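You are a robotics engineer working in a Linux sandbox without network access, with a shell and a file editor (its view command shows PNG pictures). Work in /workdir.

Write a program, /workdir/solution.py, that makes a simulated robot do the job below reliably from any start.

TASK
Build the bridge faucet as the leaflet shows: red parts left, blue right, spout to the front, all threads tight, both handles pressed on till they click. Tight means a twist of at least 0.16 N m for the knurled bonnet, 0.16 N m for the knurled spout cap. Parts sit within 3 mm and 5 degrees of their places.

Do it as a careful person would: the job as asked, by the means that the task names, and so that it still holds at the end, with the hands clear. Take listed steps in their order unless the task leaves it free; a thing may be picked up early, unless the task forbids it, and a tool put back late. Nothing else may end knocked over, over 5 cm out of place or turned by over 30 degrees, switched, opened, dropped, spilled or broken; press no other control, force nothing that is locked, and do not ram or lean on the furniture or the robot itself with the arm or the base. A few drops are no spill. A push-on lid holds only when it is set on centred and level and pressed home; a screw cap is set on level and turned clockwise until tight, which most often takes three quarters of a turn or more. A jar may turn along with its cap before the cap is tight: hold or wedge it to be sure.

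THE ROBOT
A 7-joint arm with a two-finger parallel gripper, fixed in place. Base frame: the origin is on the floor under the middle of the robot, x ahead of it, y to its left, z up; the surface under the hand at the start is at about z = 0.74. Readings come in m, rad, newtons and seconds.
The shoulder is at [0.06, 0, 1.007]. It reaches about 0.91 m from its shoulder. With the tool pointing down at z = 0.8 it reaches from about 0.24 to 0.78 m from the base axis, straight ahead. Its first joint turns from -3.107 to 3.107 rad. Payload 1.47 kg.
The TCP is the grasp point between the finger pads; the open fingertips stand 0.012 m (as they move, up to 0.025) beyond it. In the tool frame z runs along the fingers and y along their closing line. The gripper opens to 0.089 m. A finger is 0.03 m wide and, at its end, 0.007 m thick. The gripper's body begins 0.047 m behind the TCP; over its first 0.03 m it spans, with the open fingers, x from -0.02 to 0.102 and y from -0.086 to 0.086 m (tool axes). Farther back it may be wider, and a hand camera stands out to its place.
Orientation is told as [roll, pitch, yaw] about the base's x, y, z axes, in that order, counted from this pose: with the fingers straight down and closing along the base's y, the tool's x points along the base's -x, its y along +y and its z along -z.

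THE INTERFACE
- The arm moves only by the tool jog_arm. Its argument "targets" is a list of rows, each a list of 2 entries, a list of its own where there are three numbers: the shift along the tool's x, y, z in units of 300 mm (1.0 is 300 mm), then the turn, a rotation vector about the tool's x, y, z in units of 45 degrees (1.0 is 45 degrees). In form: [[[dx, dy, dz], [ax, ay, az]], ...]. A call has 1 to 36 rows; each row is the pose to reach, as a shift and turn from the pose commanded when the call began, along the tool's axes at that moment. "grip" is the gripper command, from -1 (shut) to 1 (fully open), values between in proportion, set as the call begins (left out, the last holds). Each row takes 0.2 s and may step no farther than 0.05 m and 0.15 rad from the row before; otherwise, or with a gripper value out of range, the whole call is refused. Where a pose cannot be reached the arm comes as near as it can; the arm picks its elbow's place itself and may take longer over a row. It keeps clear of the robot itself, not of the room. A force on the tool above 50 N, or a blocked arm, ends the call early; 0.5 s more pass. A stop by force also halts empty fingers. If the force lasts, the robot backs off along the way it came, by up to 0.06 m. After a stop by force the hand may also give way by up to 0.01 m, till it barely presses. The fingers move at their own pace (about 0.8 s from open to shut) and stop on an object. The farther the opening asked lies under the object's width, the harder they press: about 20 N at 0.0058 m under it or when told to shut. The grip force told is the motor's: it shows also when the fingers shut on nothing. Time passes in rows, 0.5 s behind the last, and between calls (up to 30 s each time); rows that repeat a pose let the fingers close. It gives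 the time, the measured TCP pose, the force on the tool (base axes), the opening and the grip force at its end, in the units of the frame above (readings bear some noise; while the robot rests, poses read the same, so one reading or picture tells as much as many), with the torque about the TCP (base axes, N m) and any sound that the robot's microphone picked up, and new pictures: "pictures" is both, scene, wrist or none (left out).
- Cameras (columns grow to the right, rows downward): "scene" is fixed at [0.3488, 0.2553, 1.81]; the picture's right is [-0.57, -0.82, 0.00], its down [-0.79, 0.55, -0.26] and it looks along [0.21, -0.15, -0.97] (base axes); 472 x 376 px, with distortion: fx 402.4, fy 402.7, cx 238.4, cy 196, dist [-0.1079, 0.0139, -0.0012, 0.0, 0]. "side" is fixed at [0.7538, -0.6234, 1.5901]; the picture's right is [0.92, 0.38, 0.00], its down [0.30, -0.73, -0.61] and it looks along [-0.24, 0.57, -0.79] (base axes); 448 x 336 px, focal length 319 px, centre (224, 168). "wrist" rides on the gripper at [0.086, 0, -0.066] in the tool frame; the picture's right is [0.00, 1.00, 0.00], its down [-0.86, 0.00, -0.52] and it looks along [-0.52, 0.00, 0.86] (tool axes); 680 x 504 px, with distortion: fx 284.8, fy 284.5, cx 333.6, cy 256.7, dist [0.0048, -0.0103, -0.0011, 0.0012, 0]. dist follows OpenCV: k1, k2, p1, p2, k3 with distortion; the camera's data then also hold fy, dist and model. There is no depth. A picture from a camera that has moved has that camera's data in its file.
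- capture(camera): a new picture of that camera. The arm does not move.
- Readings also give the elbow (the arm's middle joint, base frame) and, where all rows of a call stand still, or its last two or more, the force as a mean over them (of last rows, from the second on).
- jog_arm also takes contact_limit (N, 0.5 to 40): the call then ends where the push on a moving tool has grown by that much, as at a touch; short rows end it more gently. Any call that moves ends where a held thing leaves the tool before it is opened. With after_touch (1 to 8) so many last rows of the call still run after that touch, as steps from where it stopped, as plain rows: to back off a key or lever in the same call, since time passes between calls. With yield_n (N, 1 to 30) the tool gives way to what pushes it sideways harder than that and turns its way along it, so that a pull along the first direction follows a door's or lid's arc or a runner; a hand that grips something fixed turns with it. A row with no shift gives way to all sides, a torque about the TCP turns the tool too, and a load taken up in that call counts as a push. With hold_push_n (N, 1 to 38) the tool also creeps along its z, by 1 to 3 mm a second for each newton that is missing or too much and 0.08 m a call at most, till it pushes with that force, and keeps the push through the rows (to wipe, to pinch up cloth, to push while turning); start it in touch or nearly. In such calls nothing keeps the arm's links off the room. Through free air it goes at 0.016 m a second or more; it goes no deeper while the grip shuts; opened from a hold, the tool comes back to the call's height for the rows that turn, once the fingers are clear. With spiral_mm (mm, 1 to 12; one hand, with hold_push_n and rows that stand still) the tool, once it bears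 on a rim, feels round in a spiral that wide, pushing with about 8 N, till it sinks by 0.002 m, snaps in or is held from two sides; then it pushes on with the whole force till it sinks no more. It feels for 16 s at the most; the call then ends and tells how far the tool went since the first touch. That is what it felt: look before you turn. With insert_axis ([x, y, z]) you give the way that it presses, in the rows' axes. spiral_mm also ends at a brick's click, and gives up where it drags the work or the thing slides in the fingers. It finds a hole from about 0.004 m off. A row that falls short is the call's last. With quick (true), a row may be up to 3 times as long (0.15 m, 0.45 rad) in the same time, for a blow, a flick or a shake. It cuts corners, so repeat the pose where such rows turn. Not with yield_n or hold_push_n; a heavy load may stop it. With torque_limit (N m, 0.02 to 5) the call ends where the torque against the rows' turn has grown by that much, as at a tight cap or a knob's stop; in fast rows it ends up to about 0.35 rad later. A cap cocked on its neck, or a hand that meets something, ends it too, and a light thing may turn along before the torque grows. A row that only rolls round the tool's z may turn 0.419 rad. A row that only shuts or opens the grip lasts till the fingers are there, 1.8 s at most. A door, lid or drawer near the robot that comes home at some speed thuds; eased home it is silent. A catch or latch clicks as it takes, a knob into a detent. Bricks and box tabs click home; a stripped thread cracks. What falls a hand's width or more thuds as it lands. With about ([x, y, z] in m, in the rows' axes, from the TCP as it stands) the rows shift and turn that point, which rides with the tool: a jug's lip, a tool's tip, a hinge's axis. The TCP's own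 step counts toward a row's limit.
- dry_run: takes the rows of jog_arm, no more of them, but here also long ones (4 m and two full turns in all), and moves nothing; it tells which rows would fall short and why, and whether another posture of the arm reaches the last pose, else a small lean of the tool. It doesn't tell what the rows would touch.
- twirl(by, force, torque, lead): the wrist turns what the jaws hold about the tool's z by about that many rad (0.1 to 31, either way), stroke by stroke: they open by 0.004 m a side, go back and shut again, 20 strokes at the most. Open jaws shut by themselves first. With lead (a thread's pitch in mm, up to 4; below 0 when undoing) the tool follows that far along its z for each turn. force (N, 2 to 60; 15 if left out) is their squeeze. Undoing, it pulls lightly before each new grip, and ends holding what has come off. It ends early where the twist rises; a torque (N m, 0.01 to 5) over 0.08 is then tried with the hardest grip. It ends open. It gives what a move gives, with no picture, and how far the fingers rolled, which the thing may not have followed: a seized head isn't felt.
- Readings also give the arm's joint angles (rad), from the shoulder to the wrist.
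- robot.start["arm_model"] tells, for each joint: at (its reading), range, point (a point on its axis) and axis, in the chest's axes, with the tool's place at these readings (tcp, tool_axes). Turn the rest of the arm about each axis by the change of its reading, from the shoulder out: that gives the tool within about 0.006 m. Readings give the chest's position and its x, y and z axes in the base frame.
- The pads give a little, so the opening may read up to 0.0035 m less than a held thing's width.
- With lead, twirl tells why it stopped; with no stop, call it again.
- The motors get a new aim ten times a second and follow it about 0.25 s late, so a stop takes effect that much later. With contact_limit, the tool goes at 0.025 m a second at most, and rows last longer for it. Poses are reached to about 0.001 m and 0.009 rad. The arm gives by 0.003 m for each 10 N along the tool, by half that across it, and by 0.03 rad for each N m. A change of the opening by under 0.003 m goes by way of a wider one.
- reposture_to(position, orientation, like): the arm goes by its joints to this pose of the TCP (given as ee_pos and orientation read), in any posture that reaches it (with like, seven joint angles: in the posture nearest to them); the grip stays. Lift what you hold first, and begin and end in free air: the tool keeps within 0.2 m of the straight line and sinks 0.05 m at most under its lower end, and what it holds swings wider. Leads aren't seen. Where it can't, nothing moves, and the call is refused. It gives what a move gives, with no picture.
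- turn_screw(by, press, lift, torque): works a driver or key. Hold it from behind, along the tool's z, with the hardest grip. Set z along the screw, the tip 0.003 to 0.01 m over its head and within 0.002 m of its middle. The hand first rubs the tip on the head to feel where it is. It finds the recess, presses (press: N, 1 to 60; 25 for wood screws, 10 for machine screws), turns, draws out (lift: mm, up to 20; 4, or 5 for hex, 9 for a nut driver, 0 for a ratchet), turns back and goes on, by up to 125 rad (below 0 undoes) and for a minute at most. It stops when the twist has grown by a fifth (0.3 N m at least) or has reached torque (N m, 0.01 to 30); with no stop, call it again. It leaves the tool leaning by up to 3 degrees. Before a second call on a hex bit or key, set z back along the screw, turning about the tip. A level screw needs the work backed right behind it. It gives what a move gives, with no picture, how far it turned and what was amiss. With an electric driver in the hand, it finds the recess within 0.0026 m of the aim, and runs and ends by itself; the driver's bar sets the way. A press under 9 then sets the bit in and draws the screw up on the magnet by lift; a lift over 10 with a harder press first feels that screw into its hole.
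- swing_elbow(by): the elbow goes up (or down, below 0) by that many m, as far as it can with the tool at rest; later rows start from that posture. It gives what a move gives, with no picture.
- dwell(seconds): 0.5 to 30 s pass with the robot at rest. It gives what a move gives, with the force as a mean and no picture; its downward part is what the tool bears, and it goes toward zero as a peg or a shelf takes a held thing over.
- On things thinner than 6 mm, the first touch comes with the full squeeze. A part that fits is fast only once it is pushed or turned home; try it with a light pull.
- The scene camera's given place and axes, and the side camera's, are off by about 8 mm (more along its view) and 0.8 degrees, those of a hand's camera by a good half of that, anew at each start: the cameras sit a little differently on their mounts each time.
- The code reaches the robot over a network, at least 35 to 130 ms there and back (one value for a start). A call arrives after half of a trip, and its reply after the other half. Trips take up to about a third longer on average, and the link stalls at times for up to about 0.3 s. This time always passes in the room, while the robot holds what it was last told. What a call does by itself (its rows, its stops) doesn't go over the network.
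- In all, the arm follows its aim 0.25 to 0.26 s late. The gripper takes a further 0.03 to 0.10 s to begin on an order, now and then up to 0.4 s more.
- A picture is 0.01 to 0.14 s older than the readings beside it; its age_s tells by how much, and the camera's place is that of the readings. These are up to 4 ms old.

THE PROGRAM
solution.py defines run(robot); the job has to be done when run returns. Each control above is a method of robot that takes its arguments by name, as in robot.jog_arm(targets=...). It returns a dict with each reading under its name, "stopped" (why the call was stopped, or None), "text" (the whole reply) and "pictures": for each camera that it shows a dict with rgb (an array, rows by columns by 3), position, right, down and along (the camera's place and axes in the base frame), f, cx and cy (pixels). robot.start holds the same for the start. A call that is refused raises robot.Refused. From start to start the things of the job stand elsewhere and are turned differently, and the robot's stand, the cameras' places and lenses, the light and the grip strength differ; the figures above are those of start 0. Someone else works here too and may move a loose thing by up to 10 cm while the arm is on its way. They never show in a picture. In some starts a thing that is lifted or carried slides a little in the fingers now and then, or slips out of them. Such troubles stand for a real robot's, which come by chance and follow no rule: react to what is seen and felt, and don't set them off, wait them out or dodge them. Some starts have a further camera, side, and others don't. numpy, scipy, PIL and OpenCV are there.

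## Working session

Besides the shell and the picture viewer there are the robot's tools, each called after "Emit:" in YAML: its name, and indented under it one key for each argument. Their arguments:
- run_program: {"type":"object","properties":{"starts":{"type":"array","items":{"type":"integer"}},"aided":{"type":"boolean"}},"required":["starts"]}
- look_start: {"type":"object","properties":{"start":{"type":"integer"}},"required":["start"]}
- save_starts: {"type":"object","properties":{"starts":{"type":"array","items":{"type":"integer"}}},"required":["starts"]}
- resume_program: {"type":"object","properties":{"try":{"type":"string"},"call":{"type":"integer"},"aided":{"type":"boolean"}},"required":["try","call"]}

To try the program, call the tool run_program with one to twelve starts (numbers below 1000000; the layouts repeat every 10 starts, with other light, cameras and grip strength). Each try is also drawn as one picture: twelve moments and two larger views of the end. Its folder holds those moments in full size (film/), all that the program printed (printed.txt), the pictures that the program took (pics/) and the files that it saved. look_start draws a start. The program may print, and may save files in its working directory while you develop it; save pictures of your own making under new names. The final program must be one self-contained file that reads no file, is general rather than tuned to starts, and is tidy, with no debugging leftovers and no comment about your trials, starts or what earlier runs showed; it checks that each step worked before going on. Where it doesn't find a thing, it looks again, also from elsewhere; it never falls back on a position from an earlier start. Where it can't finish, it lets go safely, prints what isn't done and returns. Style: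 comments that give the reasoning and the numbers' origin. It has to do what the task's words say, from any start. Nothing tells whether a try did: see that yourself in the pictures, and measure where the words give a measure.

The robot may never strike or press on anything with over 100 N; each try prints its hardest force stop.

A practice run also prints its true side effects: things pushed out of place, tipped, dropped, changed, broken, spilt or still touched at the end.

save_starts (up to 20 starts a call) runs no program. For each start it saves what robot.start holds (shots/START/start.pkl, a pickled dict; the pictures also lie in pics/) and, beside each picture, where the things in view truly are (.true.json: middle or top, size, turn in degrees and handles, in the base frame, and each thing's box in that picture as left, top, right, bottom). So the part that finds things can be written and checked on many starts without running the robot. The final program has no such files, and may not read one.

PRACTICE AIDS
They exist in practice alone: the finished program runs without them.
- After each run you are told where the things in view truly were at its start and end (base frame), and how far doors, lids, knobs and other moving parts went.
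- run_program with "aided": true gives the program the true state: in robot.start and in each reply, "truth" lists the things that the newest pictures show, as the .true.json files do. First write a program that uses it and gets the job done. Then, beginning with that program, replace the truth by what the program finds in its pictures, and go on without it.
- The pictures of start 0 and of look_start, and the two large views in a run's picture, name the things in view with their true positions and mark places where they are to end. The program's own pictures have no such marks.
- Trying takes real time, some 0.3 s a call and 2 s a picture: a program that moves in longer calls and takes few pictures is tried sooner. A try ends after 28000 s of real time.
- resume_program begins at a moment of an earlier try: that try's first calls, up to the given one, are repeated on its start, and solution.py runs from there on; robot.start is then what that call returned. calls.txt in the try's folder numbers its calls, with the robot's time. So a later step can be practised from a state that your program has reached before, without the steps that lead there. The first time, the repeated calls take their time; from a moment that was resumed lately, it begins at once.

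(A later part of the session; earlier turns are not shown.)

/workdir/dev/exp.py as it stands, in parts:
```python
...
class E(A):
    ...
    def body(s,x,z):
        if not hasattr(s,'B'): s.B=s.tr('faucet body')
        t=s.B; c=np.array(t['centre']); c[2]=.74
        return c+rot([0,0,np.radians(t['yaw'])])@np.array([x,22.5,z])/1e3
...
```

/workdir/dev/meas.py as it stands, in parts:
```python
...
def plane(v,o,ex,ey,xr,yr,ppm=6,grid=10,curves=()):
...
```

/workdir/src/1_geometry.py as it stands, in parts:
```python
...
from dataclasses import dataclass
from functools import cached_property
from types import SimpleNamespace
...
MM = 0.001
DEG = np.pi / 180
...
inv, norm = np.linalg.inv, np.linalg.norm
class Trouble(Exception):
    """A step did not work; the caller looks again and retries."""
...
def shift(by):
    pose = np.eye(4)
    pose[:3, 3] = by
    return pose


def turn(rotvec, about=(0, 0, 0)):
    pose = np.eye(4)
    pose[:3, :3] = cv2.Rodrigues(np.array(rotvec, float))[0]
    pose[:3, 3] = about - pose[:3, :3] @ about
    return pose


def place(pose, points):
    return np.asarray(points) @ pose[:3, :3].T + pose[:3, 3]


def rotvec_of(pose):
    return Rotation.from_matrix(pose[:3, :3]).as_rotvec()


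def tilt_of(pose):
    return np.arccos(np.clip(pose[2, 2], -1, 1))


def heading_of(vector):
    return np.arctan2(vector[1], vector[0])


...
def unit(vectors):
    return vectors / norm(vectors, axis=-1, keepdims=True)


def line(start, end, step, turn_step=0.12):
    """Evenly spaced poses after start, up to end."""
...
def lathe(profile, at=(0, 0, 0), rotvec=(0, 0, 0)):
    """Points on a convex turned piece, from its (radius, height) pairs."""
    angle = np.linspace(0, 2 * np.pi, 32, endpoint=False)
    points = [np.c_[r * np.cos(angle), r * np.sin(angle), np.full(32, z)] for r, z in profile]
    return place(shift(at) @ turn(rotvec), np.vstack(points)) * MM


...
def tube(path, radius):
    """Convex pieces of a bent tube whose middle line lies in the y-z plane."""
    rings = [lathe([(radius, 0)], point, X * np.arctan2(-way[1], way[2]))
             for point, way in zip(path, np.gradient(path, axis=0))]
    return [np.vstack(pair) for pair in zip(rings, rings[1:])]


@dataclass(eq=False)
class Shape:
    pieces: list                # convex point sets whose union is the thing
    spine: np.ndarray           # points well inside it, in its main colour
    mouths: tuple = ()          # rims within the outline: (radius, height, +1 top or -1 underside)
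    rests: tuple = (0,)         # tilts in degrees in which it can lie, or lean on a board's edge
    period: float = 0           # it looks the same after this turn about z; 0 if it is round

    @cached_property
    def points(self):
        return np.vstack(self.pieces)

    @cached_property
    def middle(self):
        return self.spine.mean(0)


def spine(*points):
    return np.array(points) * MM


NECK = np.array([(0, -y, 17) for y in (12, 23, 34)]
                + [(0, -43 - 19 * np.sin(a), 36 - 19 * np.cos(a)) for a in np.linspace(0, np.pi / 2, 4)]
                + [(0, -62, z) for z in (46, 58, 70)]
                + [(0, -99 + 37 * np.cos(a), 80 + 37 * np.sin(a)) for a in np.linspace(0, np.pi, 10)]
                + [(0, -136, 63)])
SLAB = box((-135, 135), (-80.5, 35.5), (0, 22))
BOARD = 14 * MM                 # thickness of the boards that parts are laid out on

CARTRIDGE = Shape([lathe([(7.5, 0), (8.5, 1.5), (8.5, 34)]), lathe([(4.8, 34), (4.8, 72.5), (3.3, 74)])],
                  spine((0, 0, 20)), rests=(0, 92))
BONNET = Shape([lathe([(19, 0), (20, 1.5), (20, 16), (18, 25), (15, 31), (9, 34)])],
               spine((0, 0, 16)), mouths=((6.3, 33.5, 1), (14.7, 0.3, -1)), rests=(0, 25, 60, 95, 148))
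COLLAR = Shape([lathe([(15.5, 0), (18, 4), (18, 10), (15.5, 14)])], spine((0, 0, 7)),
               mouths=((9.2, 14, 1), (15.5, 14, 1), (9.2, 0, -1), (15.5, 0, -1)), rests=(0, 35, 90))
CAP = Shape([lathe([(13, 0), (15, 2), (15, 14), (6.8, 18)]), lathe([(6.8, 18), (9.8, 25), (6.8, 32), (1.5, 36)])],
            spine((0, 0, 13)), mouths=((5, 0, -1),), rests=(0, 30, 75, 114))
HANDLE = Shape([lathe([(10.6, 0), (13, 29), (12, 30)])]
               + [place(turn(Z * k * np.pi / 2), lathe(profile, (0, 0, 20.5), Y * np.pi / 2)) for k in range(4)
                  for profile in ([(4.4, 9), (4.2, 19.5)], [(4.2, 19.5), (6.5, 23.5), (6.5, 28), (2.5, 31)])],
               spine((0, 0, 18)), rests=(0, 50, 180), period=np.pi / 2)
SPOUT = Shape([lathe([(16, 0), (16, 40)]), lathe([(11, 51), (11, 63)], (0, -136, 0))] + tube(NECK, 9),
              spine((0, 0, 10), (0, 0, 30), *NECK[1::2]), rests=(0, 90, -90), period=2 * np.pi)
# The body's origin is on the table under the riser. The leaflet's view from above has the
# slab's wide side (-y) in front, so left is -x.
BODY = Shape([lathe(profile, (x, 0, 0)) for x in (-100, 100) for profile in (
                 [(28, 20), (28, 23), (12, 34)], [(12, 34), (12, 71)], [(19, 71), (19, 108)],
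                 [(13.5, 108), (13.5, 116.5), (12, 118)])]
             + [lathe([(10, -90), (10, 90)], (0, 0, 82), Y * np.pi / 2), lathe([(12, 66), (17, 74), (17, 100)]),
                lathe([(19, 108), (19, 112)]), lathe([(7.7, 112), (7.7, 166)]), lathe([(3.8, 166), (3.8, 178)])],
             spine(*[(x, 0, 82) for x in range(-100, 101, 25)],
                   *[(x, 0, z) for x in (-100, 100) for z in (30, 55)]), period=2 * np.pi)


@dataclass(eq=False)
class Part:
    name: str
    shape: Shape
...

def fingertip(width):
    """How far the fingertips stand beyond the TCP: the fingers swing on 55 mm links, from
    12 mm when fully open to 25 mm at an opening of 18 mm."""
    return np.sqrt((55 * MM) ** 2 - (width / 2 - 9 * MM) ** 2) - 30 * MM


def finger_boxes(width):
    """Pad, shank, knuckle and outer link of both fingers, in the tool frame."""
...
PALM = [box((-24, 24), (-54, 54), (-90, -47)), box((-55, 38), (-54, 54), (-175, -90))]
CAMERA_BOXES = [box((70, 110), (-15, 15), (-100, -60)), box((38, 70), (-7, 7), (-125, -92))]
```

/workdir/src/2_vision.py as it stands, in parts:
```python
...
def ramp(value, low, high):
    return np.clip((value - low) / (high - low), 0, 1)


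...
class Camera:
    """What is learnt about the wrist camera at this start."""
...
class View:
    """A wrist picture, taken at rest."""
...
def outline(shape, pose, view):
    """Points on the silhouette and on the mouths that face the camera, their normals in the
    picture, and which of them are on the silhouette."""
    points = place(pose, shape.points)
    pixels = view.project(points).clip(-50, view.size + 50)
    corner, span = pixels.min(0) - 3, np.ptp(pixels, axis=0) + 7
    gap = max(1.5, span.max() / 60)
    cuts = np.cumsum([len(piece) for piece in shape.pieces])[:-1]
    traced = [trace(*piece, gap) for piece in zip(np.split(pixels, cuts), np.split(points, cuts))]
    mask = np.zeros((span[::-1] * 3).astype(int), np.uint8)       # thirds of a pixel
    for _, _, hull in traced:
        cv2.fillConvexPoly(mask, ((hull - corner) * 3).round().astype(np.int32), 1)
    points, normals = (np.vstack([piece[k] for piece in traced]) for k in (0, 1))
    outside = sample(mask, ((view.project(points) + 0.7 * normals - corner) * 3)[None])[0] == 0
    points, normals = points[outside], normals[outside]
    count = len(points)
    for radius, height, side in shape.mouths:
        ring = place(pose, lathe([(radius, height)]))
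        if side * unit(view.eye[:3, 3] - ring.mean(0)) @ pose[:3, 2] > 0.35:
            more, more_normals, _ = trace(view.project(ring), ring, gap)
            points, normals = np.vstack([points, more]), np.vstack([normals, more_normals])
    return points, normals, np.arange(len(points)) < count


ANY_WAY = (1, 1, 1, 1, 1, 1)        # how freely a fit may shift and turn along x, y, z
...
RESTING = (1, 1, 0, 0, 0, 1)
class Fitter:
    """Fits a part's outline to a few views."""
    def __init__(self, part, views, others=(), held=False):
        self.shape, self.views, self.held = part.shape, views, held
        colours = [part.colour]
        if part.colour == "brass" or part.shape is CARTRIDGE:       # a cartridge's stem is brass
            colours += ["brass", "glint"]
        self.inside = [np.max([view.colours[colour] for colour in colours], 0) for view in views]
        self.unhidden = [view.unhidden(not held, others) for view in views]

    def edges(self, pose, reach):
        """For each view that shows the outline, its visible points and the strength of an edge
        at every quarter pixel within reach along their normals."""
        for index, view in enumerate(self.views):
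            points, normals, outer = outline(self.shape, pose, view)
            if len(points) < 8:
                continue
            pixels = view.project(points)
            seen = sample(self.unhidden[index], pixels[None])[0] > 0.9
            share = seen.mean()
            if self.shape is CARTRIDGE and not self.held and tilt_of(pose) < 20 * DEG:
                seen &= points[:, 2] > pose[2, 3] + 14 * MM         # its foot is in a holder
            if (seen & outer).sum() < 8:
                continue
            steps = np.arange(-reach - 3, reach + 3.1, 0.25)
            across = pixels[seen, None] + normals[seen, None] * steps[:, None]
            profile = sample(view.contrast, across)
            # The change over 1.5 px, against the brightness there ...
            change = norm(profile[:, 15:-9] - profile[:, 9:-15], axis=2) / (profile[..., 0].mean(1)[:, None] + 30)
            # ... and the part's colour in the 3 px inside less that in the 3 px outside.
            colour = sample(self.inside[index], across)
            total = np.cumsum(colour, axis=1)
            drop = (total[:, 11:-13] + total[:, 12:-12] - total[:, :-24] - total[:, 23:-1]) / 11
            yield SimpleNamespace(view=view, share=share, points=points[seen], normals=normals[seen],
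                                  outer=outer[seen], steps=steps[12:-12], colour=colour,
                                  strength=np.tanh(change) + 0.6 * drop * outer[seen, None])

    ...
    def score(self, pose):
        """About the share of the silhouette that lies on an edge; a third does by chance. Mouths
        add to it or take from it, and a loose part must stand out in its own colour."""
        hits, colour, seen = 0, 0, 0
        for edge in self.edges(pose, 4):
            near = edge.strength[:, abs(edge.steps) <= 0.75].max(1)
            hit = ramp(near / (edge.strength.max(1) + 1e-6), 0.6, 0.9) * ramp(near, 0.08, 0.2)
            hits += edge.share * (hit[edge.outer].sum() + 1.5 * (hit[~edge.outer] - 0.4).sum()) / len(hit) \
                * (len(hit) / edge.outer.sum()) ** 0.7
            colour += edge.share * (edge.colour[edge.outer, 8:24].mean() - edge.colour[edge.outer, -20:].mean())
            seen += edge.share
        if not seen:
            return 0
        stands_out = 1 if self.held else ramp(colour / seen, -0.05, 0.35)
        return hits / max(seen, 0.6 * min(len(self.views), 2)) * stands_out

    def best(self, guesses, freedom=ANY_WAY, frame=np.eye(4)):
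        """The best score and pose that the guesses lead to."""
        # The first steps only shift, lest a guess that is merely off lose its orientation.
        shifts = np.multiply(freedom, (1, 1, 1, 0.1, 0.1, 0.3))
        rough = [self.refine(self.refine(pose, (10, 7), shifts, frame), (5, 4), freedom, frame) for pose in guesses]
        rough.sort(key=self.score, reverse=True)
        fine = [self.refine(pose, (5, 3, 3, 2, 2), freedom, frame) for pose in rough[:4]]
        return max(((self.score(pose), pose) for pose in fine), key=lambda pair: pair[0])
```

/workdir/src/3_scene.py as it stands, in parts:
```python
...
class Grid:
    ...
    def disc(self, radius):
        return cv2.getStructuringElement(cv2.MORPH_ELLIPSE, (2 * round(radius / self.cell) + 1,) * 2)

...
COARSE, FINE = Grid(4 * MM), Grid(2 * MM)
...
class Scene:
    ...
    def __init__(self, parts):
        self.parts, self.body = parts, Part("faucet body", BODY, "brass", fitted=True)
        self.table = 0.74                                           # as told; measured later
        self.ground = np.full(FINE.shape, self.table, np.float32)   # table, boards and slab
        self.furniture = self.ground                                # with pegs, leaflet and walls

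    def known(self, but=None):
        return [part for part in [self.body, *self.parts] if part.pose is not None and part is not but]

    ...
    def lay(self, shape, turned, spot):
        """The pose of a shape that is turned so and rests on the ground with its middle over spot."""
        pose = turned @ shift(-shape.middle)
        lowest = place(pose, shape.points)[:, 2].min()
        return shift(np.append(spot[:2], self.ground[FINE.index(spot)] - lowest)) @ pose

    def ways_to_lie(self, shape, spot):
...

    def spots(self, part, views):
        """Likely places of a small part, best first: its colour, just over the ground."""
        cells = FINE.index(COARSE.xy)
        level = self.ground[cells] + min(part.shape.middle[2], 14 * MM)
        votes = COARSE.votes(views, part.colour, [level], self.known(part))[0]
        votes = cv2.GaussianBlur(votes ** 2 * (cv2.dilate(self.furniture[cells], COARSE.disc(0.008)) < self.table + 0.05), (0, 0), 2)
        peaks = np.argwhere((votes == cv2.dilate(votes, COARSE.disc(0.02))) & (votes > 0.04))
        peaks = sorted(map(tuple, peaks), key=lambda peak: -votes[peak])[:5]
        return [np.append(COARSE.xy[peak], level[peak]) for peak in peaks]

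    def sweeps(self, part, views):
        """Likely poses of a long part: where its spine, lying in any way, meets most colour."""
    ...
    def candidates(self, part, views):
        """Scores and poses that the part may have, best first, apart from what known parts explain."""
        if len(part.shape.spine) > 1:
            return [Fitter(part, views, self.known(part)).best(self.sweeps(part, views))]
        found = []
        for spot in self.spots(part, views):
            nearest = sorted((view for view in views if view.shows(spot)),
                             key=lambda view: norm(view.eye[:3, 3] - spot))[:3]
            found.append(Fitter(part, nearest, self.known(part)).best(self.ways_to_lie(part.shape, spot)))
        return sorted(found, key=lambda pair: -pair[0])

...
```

View /workdir/tmp/m.png

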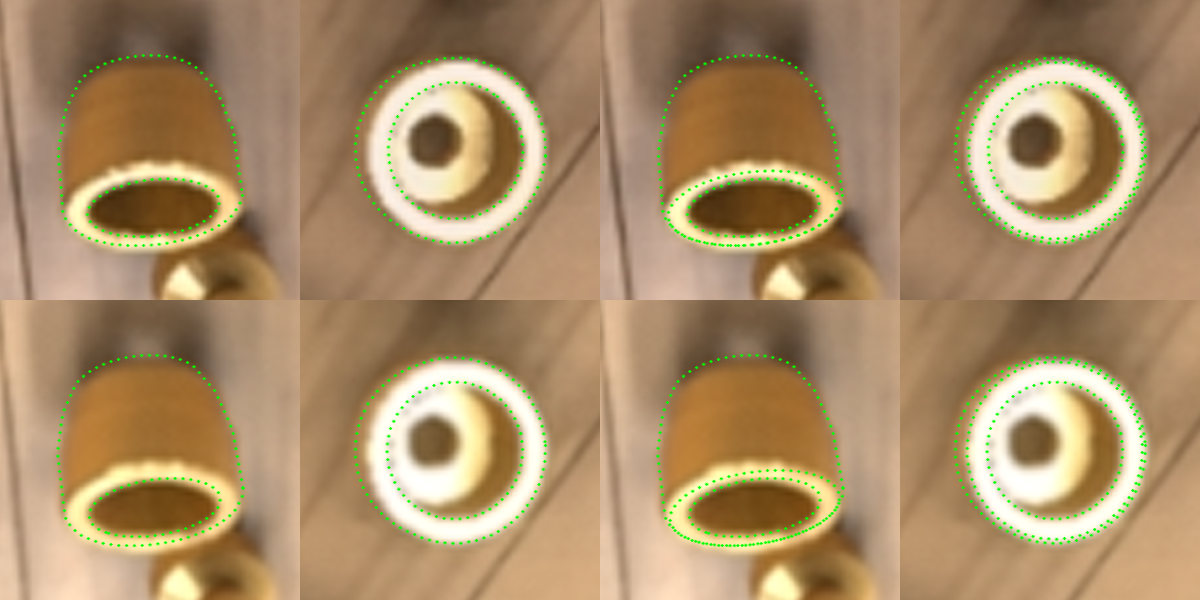

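```bash
cd /workdir && python3 -c "
import pickle,numpy as np
for s in range(0,20,2):
    d=pickle.load(open(f'shots/{s}/start.pkl','rb'));print(d['ee_pos'],d['chest position'],list(d['pictures']))
m=d['arm_model'];print(m['range']);print(np.array(m['point']),m['tcp'])"
python3 - <<'E'
s=open('/workdir/src/1_geometry.py').read()
i=s.index('@dataclass(eq=False)\nclass Shape');j=s.index('def spine(')
s=s[:i]+'''@dataclass(eq=False)
class Hold:
    """A place where a part can be pinched."""
    centre: tuple               # mm
    width: float                # m
    depths: tuple               # how far the fingertips may pass the centre, in mm, best first
    heading: float = 0          # degrees from the part's y to the closing line
    for_fitting: bool = True    # else it only serves to turn the part over

    def grip(self, slant=0, edge=0, depth=None):
        """The tool's pose in the part's frame: slanted about the closing line, and with the
        centre so far towards the pads' edge."""
        depth = (depth or self.depths[0]) * MM
        return (shift(np.array(self.centre) * MM) @ turn(Z * self.heading * DEG) @ turn(Y * (np.pi + slant))
                @ shift((-edge, 0, depth - fingertip(self.width))))

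    @property
    def opening(self):
        return self.width + 16 * MM


@dataclass(eq=False)
class Shape:
    pieces: list                # convex point sets whose union is the thing
    spine: np.ndarray           # points well inside it, in its main colour
    holds: tuple = ()
    mouths: tuple = ()          # rims within the outline: radius, height, and the cosine of the
                                # line of sight with z beyond which they show
    rests: tuple = (0,)         # tilts in degrees in which it can lie, or lean on a board's edge
    lay_downs: tuple = ()       # tilts at which letting go brings it nearer to upright, best first
    period: float = 0           # it looks the same after this turn about z; 0 if it is round

    @cached_property
    def points(self):
        return np.vstack(self.pieces)

    @cached_property
    def middle(self):
        return self.spine.mean(0)

    @cached_property
    def spins(self):
        return [turn(Z * angle) for angle in np.arange(0, 6.28, self.period or 15 * DEG)]


'''+s[j:]
i=s.index('CARTRIDGE = Shape');j=s.index("# The body's origin")
s=s[:i]+'''CARTRIDGE = Shape([lathe([(7.5, 0), (8.5, 1.5), (8.5, 34)]), lathe([(4.8, 34), (4.8, 72.5), (3.3, 74)])],
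                  spine((0, 0, 20)), holds=(Hold((0, 0, 52), 9.6 * MM, (10, 6, 4)),), rests=(0, 92))
BONNET = Shape([lathe([(19, 0), (20, 1.5), (20, 16), (18, 25), (15, 31), (9, 34)])],
               spine((0, 0, 16)), holds=(Hold((0, 0, 11), 39 * MM, (7, 4)),),
               mouths=((6.3, 33.5, 0.35), (14.7, 0.3, -0.35), (19, 0, -0.35), (5.7, 30, -0.94)),
               rests=(0, 25, 60, 95, 148), lay_downs=(0, 15, 30, 90))
COLLAR = Shape([lathe([(15.5, 0), (18, 4), (18, 10), (15.5, 14)])],
               spine((0, 0, 7)), holds=(Hold((0, 0, 8), 35 * MM, (5, 3)),),
               mouths=((9.2, 14, 0.35), (15.5, 14, 0.35), (9.2, 0, -0.35), (15.5, 0, -0.35)),
               rests=(0, 35, 90), lay_downs=(0, 20, 40))
CAP = Shape([lathe([(13, 0), (15, 2), (15, 14), (6.8, 18)]), lathe([(6.8, 18), (9.8, 25), (6.8, 32), (1.5, 36)])],
            spine((0, 0, 13)), holds=(Hold((0, 0, 10), 29.5 * MM, (7, 4)),), mouths=((5, 0, -0.35),),
            rests=(0, 30, 75, 114), lay_downs=(0, 15, 30))
HANDLE = Shape([lathe([(10.6, 0), (13, 29), (12, 30)])]
               + [place(turn(Z * k * np.pi / 2), lathe(profile, (0, 0, 20.5), Y * np.pi / 2)) for k in range(4)
                  for profile in ([(4.4, 9), (4.2, 19.5)], [(4.2, 19.5), (6.5, 23.5), (6.5, 28), (2.5, 31)])],
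               spine((0, 0, 18)), rests=(0, 50, 180), lay_downs=(0, 15, 50, 75), period=np.pi / 2,
               holds=(Hold((0, 0, 20.5), 62 * MM, (10, 5)),
                      *(Hold((13, 13, 20.5), 50 * MM, (8, 4), heading, False) for heading in (45, 225))))
# The spout is pinched at its upright neck, over its centre of mass: held by the sleeve it
# would swing round. The first hold puts the camera over the sleeve; the others are for a
# spout that lies on its side.
SPOUT = Shape([lathe([(16, 0), (16, 40)]), lathe([(11, 51), (11, 63)], (0, -136, 0))] + tube(NECK, 9),
              spine((0, 0, 10), (0, 0, 30), *NECK[1::2]), rests=(0, 90, -90), period=2 * np.pi,
              mouths=((9.2, 40, 0.35), (16, 40, 0.35)),
              holds=(Hold((0, -65, 76), 18 * MM, (10,), -90),
                     *(Hold((0, -62, 62), 18 * MM, (7, 4), heading) for heading in (0, 180))))
'''+s[j:]
i=s.index('@dataclass(eq=False)\nclass Part');j=s.index('def fingertip')
s=s[:i]+'''@dataclass(eq=False)
class Seat:
    """How a part goes on; heights are those of its underside over the table."""
    top: float                  # it clears what it goes over or into
    entry: float                # the close fit begins
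    rest: float                 # it is home, or sits on its thread
    push: float                 # N; a greater push on the way means that it has caught
    thread: float = 0           # how far it sinks in the three turns of its thread


@dataclass(eq=False)
class Part:
    name: str
    shape: Shape
    colour: str
    across: float = 0           # its place along the bridge
    seat: Seat = None
    pose: np.ndarray = None     # where it was last seen or put; None if not known
    fitted: bool = False        # it sits on the faucet

    @property
    def middle(self):
        return place(self.pose, self.shape.middle)


'''+s[j:]
s+='''

@lru_cache
def hand_points(width):
    """Points on the hand, closer together than the thinnest obstacle is wide."""
    points = []
    for corners in finger_boxes(width) + PALM + CAMERA_BOXES:
        low, high = corners.min(0), corners.max(0)
        ticks = [np.linspace(a, b, int((b - a) / (8 * MM)) + 2) for a, b in zip(low, high)]
        grid = np.array(list(itertools.product(*ticks)))
        points.append(grid[((grid == low) | (grid == high)).any(1)])
    return np.vstack(points)
'''
s=s.replace("import cached_property","import cached_property, lru_cache")
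open('/workdir/src/1_geometry.py','w').write(s)

s=open('/workdir/src/2_vision.py').read()
s=s.replace("for radius, height, side in shape.mouths:","for radius, height, cosine in shape.mouths:").replace("if side * unit(view.eye[:3, 3] - ring.mean(0)) @ pose[:3, 2] > 0.35:","if unit(view.eye[:3, 3] - ring.mean(0)) @ pose[:3, 2] / cosine > 1:")
s=s.replace("self.shape, self.views, self.held = part.shape, views, held","self.shape, self.views, self.held = part.shape, views, held\n        self.loose = not (held or part.fitted)")
s=s.replace("seen &= points[:, 2] > pose[2, 3] + 14 * MM         # its foot is in a holder","seen &= points[:, 2] > pose[2, 3] + 21 * MM         # its foot is in a holder or a post")
s=s.replace("stands_out = 1 if self.held else ramp(colour / seen, -0.05, 0.35)","stands_out = ramp(colour / seen, -0.05, 0.35) if self.loose else 1")
s=s.replace('''    def best(self, guesses, freedom=ANY_WAY, frame=np.eye(4)):
        """The best score and pose that the guesses lead to."""''','''    def best(self, guesses, freedom=ANY_WAY, frame=np.eye(4), doubt=lambda pose: 0):
        """The best score, less the doubt about its pose, that the guesses lead to, and that pose."""''')
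s=s.replace("max(((self.score(pose), pose) for pose in fine)","max(((self.score(pose) - doubt(pose), pose) for pose in fine)").replace("rough[:4]]","rough[:6]]")
open('/workdir/src/2_vision.py','w').write(s)

s=open('/workdir/src/3_scene.py').read()
s=s.replace('''    def spots(self''','''    def fit_loose(self, part, views, guesses):
        """The best score and pose of a part that should neither float nor sink into the ground."""
        low, high = cv2.erode(self.ground, FINE.disc(4 * MM)), cv2.dilate(self.ground, FINE.disc(4 * MM))

        def doubt(pose):
            points = place(pose, part.shape.points)
            cells = FINE.index(points)
            off = max((points[:, 2] - high[cells]).min(), (low[cells] - points[:, 2]).max())
            return 0.15 * ramp(off, 1.5 * MM, 5 * MM)

        fitter = Fitter(part, views, self.known(part))
        score, pose = fitter.best(guesses, doubt=doubt)
        if part.shape is COLLAR and pose[2, 2] < 0:         # both its faces are alike
            pose = pose @ turn(X * np.pi, COLLAR.middle)
        if part.shape is not SPOUT and tilt_of(pose) < 20 * DEG:
            # Standing flat is by far the likeliest, and pins down three of the six numbers.
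            upright = self.lay(part.shape, turn(Z * heading_of(pose[:, 0])), place(pose, part.shape.middle))
            flat = fitter.best([upright], RESTING)
            if flat[0] > score - 0.08:
                return flat
        return score, pose

    def seat_of(self, part, height):
        return self.body.pose @ shift((part.across, 0, height))

    def spots(self''')
s=s.replace("return [Fitter(part, views, self.known(part)).best(self.sweeps(part, views))]","return [self.fit_loose(part, views, self.sweeps(part, views))]")
s=s.replace("found.append(Fitter(part, nearest, self.known(part)).best(self.ways_to_lie(part.shape, spot)))","found.append(self.fit_loose(part, nearest, self.ways_to_lie(part.shape, spot)))")
s=s.replace("self.furniture = self.ground                                # with pegs, leaflet and walls","self.furniture = self.ground + 0.2                          # with pegs, leaflet and walls")
s+='''
    def free_spots(self, part):
        """Level places within easy reach and clear of other things, best first."""
        heights = self.heights(part)
        steps = cv2.morphologyEx(heights, cv2.MORPH_GRADIENT, FINE.disc(FINE.cell)) > MM
        level, clear = (cv2.distanceTransform(mask.astype(np.uint8), cv2.DIST_L2, 3) * FINE.cell
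                        for mask in (~steps, heights < self.table + 0.06))
        merit = np.minimum(level, 0.1) + 0.5 * np.minimum(clear, 0.25) - 0.5 * abs(norm(FINE.xy, axis=2) - 0.5)
        merit[(FINE.xy[..., 0] < 0.4) | (abs(FINE.xy[..., 1]) > 0.4)] = -1      # well inside the table
        for _ in range(3):
            spot = FINE.xy[np.unravel_index(merit.argmax(), FINE.shape)]
            merit[norm(FINE.xy - spot, axis=2) < 0.12] = -1
            yield spot
'''
open('/workdir/src/3_scene.py','w').write(s)
E
cat > src/4_arm.py <<'E'


# ---------------------------------------------------------------- the arm

SHOULDER = np.array([0.06, 0, 1.007])
TOOL_AT_ZERO = np.diag([-1.0, 1, -1])       # the tool's axes at orientation (0, 0, 0)
WIDE_OPEN = 89 * MM


def outward(point):
    return unit((point[:3] - SHOULDER) * (1, 1, 0))


def lean_out(pose, angle):
    """Swings the fingers away from the robot about the TCP, which lengthens the reach."""
    return turn(np.cross(outward(pose[:3, 3]), Z) * angle, pose[:3, 3]) @ pose


def pointing_down(point, lean=0, roll=0):
    """At roll 0 the camera is on the far side and the last joint in mid-range."""
    return lean_out(shift(point) @ turn(Z * (heading_of(outward(point)) + roll)) @ turn(X * np.pi), lean)


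class Chain:
    """The arm's kinematics, from the model that the robot tells."""

    def __init__(self, start):
        model = start["arm_model"]
        chest, tool = shift(start["chest position"]), shift(model["tcp"])
        chest[:3, :3], tool[:3, :3] = np.transpose(start["chest axes"]), np.transpose(model["tool_axes"])
        self.at, self.tool = np.array(model["at"]), chest @ tool
        self.points, self.axes = place(chest, model["point"]), unit(model["axis"] @ chest[:3, :3].T)
        self.low, self.high = (np.array(model["range"]) + (0.1, -0.1)).T

    def forward(self, joints):
        """The tool's pose, and a point and the axis of each joint."""
        pose, points, axes = np.eye(4), [], []
        for point, axis, angle in zip(self.points, self.axes, joints - self.at):
            points.append(place(pose, point))
            axes.append(pose[:3, :3] @ axis)
            pose = pose @ turn(axis * angle, point)
        return pose @ self.tool, np.array(points), np.array(axes)

    def follow(self, pose, joints):
        """The joints at which the arm arrives at pose from these, by least motion as in a jog;
        None if it doesn't, or only with the elbow all but straight."""
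        for _ in range(40):
            tool, points, axes = self.forward(joints)
            miss = np.append(pose[:3, 3] - tool[:3, 3], 0.3 * rotvec_of(pose @ inv(tool)))
            if norm(miss) < 0.3 * MM:
                bend = np.cross(unit(points[3] - points[1]), unit(points[5] - points[3])) @ axes[3]
                return joints if abs(bend) > 0.25 else None
            rates = np.vstack([np.cross(axes, tool[:3, 3] - points).T, 0.3 * axes.T])
            step = np.zeros(7)
            for _ in range(2):      # the second time without joints that press on their stops
                rates[:, (joints + step < self.low) & (step < 0) | (joints + step > self.high) & (step > 0)] = 0
                step = rates.T @ np.linalg.solve(rates @ rates.T + 1e-4 * np.eye(6), miss)
                step *= min(1, 0.3 / (abs(step).max() + 1e-9))
            joints = np.clip(joints + step, self.low, self.high)
        return None

    def solve(self, pose):
        """A posture with the elbow up, from a start with the arm in the target's plane."""
        wrist = place(pose, -0.25 * Z)
        if norm(wrist - SHOULDER) > 0.72:       # upper arm, forearm and the wrist's offset
            return None
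        joints = np.array([heading_of(outward(wrist)), 0, 0, 1.8, 0, 1.3, 0])
        relative = inv(self.forward(joints)[0]) @ pose
        joints[6] = np.arctan2(relative[1, 0] - relative[0, 1], relative[0, 0] + relative[1, 1])
        return self.follow(pose, np.clip(joints, self.low, self.high))


class Arm:
    """The robot's controls in terms of poses. Moves return why they stopped, or None."""

    def __init__(self, robot):
        self.robot, self.reading, self.chain = robot, robot.start, Chain(robot.start)
        self.offset = np.zeros(3)       # of the position readings against the camera's
        self.camera = Camera(np.eye(4), np.zeros(2))
        self.heard = ""

    @property
    def pose(self):
        pose = shift(self.reading["ee_pos"] + self.offset)
        pose[:3, :3] = Rotation.from_euler("xyz", self.reading["orientation"]).as_matrix() @ TOOL_AT_ZERO
        return pose

    @property
    def joints(self):
        return np.array(self.reading["joint angles"])

    @property
    def width(self):
        return self.reading["width"]

    def call(self, control, **arguments):
        try:
            self.reading = getattr(self.robot, control)(**arguments)
        except self.robot.Refused as refusal:
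            raise Trouble(f"{control} was refused: {refusal}") from refusal
        self.heard += f" {self.reading.get('heard', '')}"
        return self.reading["stopped"]

    def jog(self, poses, **options):
        """Rows count from the measured pose, so each call also makes up for the last one's miss."""
        poses = [self.pose, *poses]
        for first in range(0, len(poses) - 1, 36):
            ways = inv(poses[first]) @ poses[first + 1:first + 37]
            rows = [[(way[:3, 3] / 0.3).tolist(), (rotvec_of(way) / (45 * DEG)).tolist()] for way in ways.round(9)]
            stopped = self.call("jog_arm", targets=rows, **options)
            if stopped:
                return stopped
        return None

    def feel(self, path, limit=8, step=5 * MM):
        """Goes along the path slowly enough to stop at a touch."""
        corners = [self.pose, *path]
        return self.jog([pose for pair in zip(corners, corners[1:]) for pose in line(*pair, step, 0.05)],
                        contact_limit=limit)

    def repose(self, joints):
        pose = self.chain.forward(joints)[0]
        orientation = Rotation.from_matrix(pose[:3, :3] @ TOOL_AT_ZERO).as_euler("xyz")
        return self.call("reposture_to", position=(pose[:3, 3] - self.offset).tolist(),
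                         orientation=orientation.tolist(), like=joints.tolist())

    def steer(self, point, target, tolerance):
        """Brings a point that rides with the tool over the target. The joints stick and slip in
        steps of about 1 mm, so it takes some nudges till one ends close enough."""
        for _ in range(14):
            miss = target - place(self.pose, point)
            if norm(miss[:2]) < tolerance and abs(miss[2]) < 1.2 * MM:
                return
            self.jog(line(self.pose, shift(0.7 * miss) @ self.pose, 5 * MM))
            tolerance *= 1.05

    def open_to(self, width):
        self.jog([self.pose], grip=min(1, 2 * width / WIDE_OPEN - 1))

    def look(self):
        """A still row first, as a picture may be older than its readings."""
        self.jog([self.pose], pictures="wrist")
        return View(self.reading["pictures"]["wrist"], self.camera, self.pose, self.width)

    def calibrate(self, views):
        """Learns the camera's error and the readings' offset; gives the features' places."""
        self.camera.error, points = calibrate(views)
        turns = np.vstack([np.c_[view.tool[:3, :3], np.eye(3)] for view in views])
        levers = np.concatenate([view.told[:3, 3] - view.tool[:3, 3] for view in views])
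        self.offset = self.offset + np.linalg.lstsq(turns, levers, rcond=None)[0][3:]
        return points
E
cat > src/5_planner.py <<'E'


# ---------------------------------------------------------------- planning

BALL = unit(np.array([way for way in itertools.product((-2, -1, 0, 1, 2), repeat=3) if max(map(abs, way)) == 2]))
NOTHING = np.zeros((0, 3))


@dataclass
class Access:
    """A way down to a working pose."""
    joints: np.ndarray          # the posture at its top, in free air
    path: list                  # tool poses from there down


class Planner:
    """Finds poses and ways that keep the hand, its load and the arm over the height map."""

    def __init__(self, scene, chain, part=None):
        self.scene, self.chain, self.part = scene, chain, part
        self.heights = scene.heights(part)
        self.tight, self.roomy = (cv2.dilate(self.heights, FINE.disc(margin * MM)) for margin in (2, 8))
        self.wide = cv2.dilate(self.heights, FINE.disc(16 * MM)) + np.float32(14 * MM)      # for fast moves

    @staticmethod
    def clearance(heights, points):
        return (points[:, 2] - heights[FINE.index(points)]).min()

    def hand_fits(self, pose, hold, heights):
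        """The fingertips may come within 1 mm; each 20 mm up the hand keeps 1 mm more off."""
        for width in (hold.width, hold.opening):
            hand = hand_points(width)
            spare = MM + (fingertip(width) - hand[:, 2:]) / 20
            if self.clearance(heights, place(pose, hand) - spare * Z) < 0:
                return False
        return True

    def air(self, joints, points):
        """Clearance for a fast move of these points on the tool, and of forearm and wrist (55 mm balls)."""
        tool, pivots, _ = self.chain.forward(joints)
        spine = np.vstack([np.linspace(pivots[3], pivots[5], 6), place(tool, [-0.25 * Z, -0.21 * Z])])
        links = (spine[:, None] + 0.05 * BALL).reshape(-1, 3)
        return self.clearance(self.wide, np.vstack([links, place(tool, points)]))

    def route(self, start, goal, points):
        """Postures between which the joints can go straight: the direct way, or the lowest over things."""
        def above(joints, height):
            pose = self.chain.forward(joints)[0]
            for ease in np.linspace(0, 1, 8):       # high up the reach is shorter
                way = Z * max(0, height - pose[2, 3]) - 0.1 * ease * outward(pose[:3, 3])
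                raised = self.chain.follow(lean_out(shift(way) @ pose, 0.6 * ease), joints)
                if raised is not None:
                    return raised
            return joints

        def routes():
            yield [goal]
            for height in self.scene.table + np.array([0.15, 0.22, 0.29, 0.36, 0.43]):
                up, down = above(start, height), above(goal, height)
                yield from ([up, goal], [down, goal], [up, down, goal])
            yield [up, self.chain.solve(HOME), down, goal]

        least = min(0, self.air(start, points) - MM)
        for route in routes():
            if all(self.air(joints, points) >= least for a, b in zip([start] + route, route)
                   for joints in np.linspace(a, b, int(abs(b - a).max() / 0.03) + 2)):
                return route
        raise Trouble("no free way for the arm")

    def viewpoints(self, target, distance, count, mount):
        """Postures that see the target from well different sides, unhidden if that can be."""
        options = []
        for roll, lean, farther in itertools.product(np.arange(-2.8, 2.9, 0.4), (0, 0.25, 0.5), (0, 0.05, 0.1, 0.17)):
            pose = pointing_down(target, lean, roll)
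            eye = pose @ mount
            ray = eye[:3, :3] @ unit(np.array([0, -0.15, 1]))       # a little ahead of the fingertips
            pose = shift(target - ray * (distance + farther) - eye[:3, 3]) @ pose
            if self.clearance(self.wide, place(pose, hand_points(WIDE_OPEN))) > 0.02:
                hidden = self.clearance(self.heights, target - ray * np.arange(0.03, distance, 0.004)[:, None]) < 0
                options.append((0.1 * abs(roll) + lean + 6 * farther + 1.5 * hidden, ray, pose))
        chosen = []
        while options and len(chosen) < count:
            options.sort(key=lambda option: -option[0] - sum(4 * ramp(option[1] @ ray, 0.65, 1) for ray, _ in chosen))
            _, ray, pose = options.pop()
            joints = self.chain.solve(pose)
            if joints is not None and self.air(joints, NOTHING) > 0:
                chosen.append((ray, joints))
        return sorted((joints for _, joints in chosen), key=lambda joints: joints[6])

    def access(self, pose, hold, grip, straight):
        """The way down to the part, or with it, whose last stretch is plumb; None if there is none."""
        if not self.hand_fits(pose, hold, self.tight):
            return None
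        joints = self.chain.solve(pose)
        if joints is None or self.air(joints, NOTHING) < 0:
            return None
        hand, load = place(pose, hand_points(hold.opening)), place(pose @ inv(grip), self.part.shape.points)
        rise = 8 * MM + max(straight, load[:, 2].max() + 14 * MM - hand[:, 2].min(),
                            -self.clearance(self.wide, np.vstack([hand, load])))
        plumb = shift(Z * straight) @ pose
        joints = self.chain.follow(plumb, joints)
        if joints is None or rise > 0.25:
            return None
        for lean in (0, 0.1, 0.2, 0.3):
            top = lean_out(shift(Z * (rise + 0.05 * lean)) @ pose, lean)
            posture = self.chain.follow(top, joints)
            if posture is not None and all(self.hand_fits(step, hold, self.tight) for step in line(plumb, top, 0.02)):
                return Access(posture, [top, plumb, pose])
        return None

    @staticmethod
    def awkwardness(pose):
        """Least with the fingers down or leaning away, and the last joint in mid-range."""
        away = outward(pose[:3, 3])
        return (tilt_of(-pose) / (40 * DEG)) ** 2 - 0.3 * pose[:3, 2] @ away - 0.2 * pose[:3, 0] @ away

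    def first_access(self, poses, hold, grip, straight):
        poses = sorted(poses, key=lambda pose: self.awkwardness(pose) - 0.5 * self.hand_fits(pose, hold, self.roomy))
        return next(filter(None, (self.access(pose, hold, grip, straight) for pose in poses)), None)

    def to_seat(self, hold, grip):
        part = self.part
        seat = self.scene.seat_of(part, part.seat.rest)
        if not hold.for_fitting or tilt_of(-grip) > 76 * DEG:
            return None
        return self.first_access([seat @ spin @ grip for spin in part.shape.spins], hold, grip,
                                 part.seat.top + 5 * MM - part.seat.rest)

    @cached_property
    def free_spots(self):
        return list(self.scene.free_spots(self.part))

    def to_table(self, hold, grip, tilt):
        """A way to lay the part down, tilted about the closing line so that the hand leans least."""
        tilted = min((turn(grip[:3, 1] * sign * tilt) for sign in (1, -1)), key=lambda pose: (pose @ grip)[2, 2])
        if tilt_of(-tilted @ grip) > 72 * DEG:
            return None
        for spot in self.free_spots:
            poses = [self.scene.lay(self.part.shape, turn(Z * heading * DEG) @ tilted, spot) @ grip
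                     for heading in range(0, 360, 45)]
            access = self.first_access(poses, hold, grip, 0.02)
            if access:
                return access
        return None

    def grips(self):
        """Every grip in which the hand touches the part with its pads alone, and its demerit."""
        for hold in self.part.shape.holds:
            boxes = np.array(finger_boxes(hold.width + 3 * MM) + PALM + CAMERA_BOXES)
            for slant, edge, depth in itertools.product(range(-150, 151, 10), (0, -9 * MM, 9 * MM), hold.depths):
                grip = hold.grip(slant * DEG, edge, depth)
                points = place(shift(-3 * MM * Z) @ inv(grip), self.part.shape.points)[:, None]
                if not ((points > boxes.min(1)) & (points < boxes.max(1))).all(2).any():
                    yield hold, grip, (slant / 40) ** 2 + abs(slant) / 60 + 60 * abs(edge) + 0.6 * hold.depths.index(depth)

    def pick(self, shuffle):
        """The best hold, grip and access from which the part can go straight to its seat, else to
        the table in a better pose; and in that case its tilt there."""
        part, options = self.part, []
        pose = part.pose
        if not part.shape.period:       # so that one of the spins has a level closing line
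            level = np.cross(Z, pose[:3, 2] + 0.001 * outward(part.middle))
            pose = pose @ turn(Z * (heading_of(level @ pose[:3, :3]) - np.pi / 2))
        for hold, grip, demerit in self.grips():
            for tool in (pose @ spin @ grip for spin in part.shape.spins):
                if tilt_of(-tool) < 70 * DEG and abs(tool[2, 1]) < 0.55 and self.hand_fits(tool, hold, self.tight):
                    cost = (demerit + self.awkwardness(tool) + abs(tool[2, 1]) + shuffle()
                            - 0.8 * self.hand_fits(tool, hold, self.roomy))
                    options.append((cost, hold, grip, tool))
        options.sort(key=lambda option: option[0])
        # It may stand on a 34 mm peg or in a 14 mm holder.
        straight = 0.04 if part.shape in (SPOUT, COLLAR) else 0.02
        reach = lru_cache(None)(lambda index: self.access(options[index][3], *options[index][1:3], straight))
        tilts = [tilt * DEG for tilt in part.shape.lay_downs if tilt == 0 or tilt * DEG < tilt_of(pose) - 0.2]
        for tilt in [None, *tilts, tilt_of(pose)]:
            onward = {}
            for index, (_, hold, grip, _) in enumerate(options):
                if onward.get(id(grip), True) and reach(index):
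                    onward[id(grip)] = self.to_seat(hold, grip) if tilt is None else self.to_table(hold, grip, tilt)
                    if onward[id(grip)]:
                        return hold, grip, reach(index), tilt
        raise Trouble("no way to grip it")

    def strokes(self):
        """The access to the start of the longest free clockwise stroke, up to 165 degrees, and its angle."""
        part, hold, step = self.part, self.part.shape.holds[0], 15 * DEG
        seat = self.scene.seat_of(part, part.seat.rest - part.seat.thread)
        best = (0, None)
        for slant in np.array([0, 10, -10, 20, -20, 30, -30]) * DEG:
            grip = hold.grip(slant)
            starts = sorted((seat @ spin @ grip for spin in part.shape.spins),
                            key=lambda pose: self.awkwardness(turn(-Z * np.pi / 2, seat[:3, 3]) @ pose))
            for start in starts:
                access = self.access(start, hold, grip, 0.02)
                joints, count = access and access.joints, 0
                while joints is not None and count < 12:
                    pose = turn(-Z * step * count, seat[:3, 3]) @ start
                    before, joints = joints, self.chain.follow(pose, joints)
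                    if (joints is None or count and abs(joints - before)[:3].max() > 0.1
                            or not self.hand_fits(pose, hold, self.tight) or self.air(joints, NOTHING) < 0):
                        break
                    best = max(best, (step * count, access), key=lambda pair: pair[0])
                    count += 1
            if best[0] > 40 * DEG:
                return best[::-1]
        raise Trouble("no room to turn it")
E
```

```text
[0.3739, -0.1177, 1.0704] [0.0001, -0.0001, 1.0069] ['scene', 'wrist', 'side']
[0.4141, 0.2067, 1.0267] [-0.0001, 0.0, 1.0068] ['scene', 'wrist', 'side']
[0.3901, 0.0346, 1.0516] [0.0001, -0.0, 1.007] ['scene', 'wrist', 'side']
[0.3698, 0.3577, 1.0416] [-0.0001, 0.0, 1.0069] ['scene', 'wrist', 'side']
[0.4231, -0.1878, 1.0167] [-0.0, 0.0002, 1.0072] ['scene', 'wrist', 'side']
[0.4444, -0.296, 1.0291] [0.0001, 0.0001, 1.007] ['scene', 'wrist', 'side']
[0.2634, -0.2649, 1.074] [0.0, -0.0001, 1.007] ['scene', 'wrist', 'side']
[0.3564, 0.1657, 1.0897] [-0.0001, 0.0001, 1.0071] ['scene', 'wrist', 'side']
[0.4603, -0.2706, 1.0241] [0.0001, 0.0001, 1.007] ['scene', 'wrist', 'side']
[0.4132, 0.3387, 1.0397] [-0.0, -0.0, 1.007] ['scene', 'wrist', 'side']
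[[-3.05433, 3.05433], [-2.02458, 2.05949], [-3.05433, 3.05433], [-0.05236, 3.15905], [-3.05433, 3.05433], [-1.65806, 3.10669], [-3.05433, 3.05433]]
[[0.06   0.     0.    ]
 [0.06   0.     0.    ]
 [0.0672 0.0065 0.2928]
 [0.105  0.0428 0.2911]
 [0.3582 0.2859 0.2795]
 [0.3582 0.2859 0.2795]
 [0.413  0.3386 0.1825]] [0.413, 0.3386, 0.0327]
```

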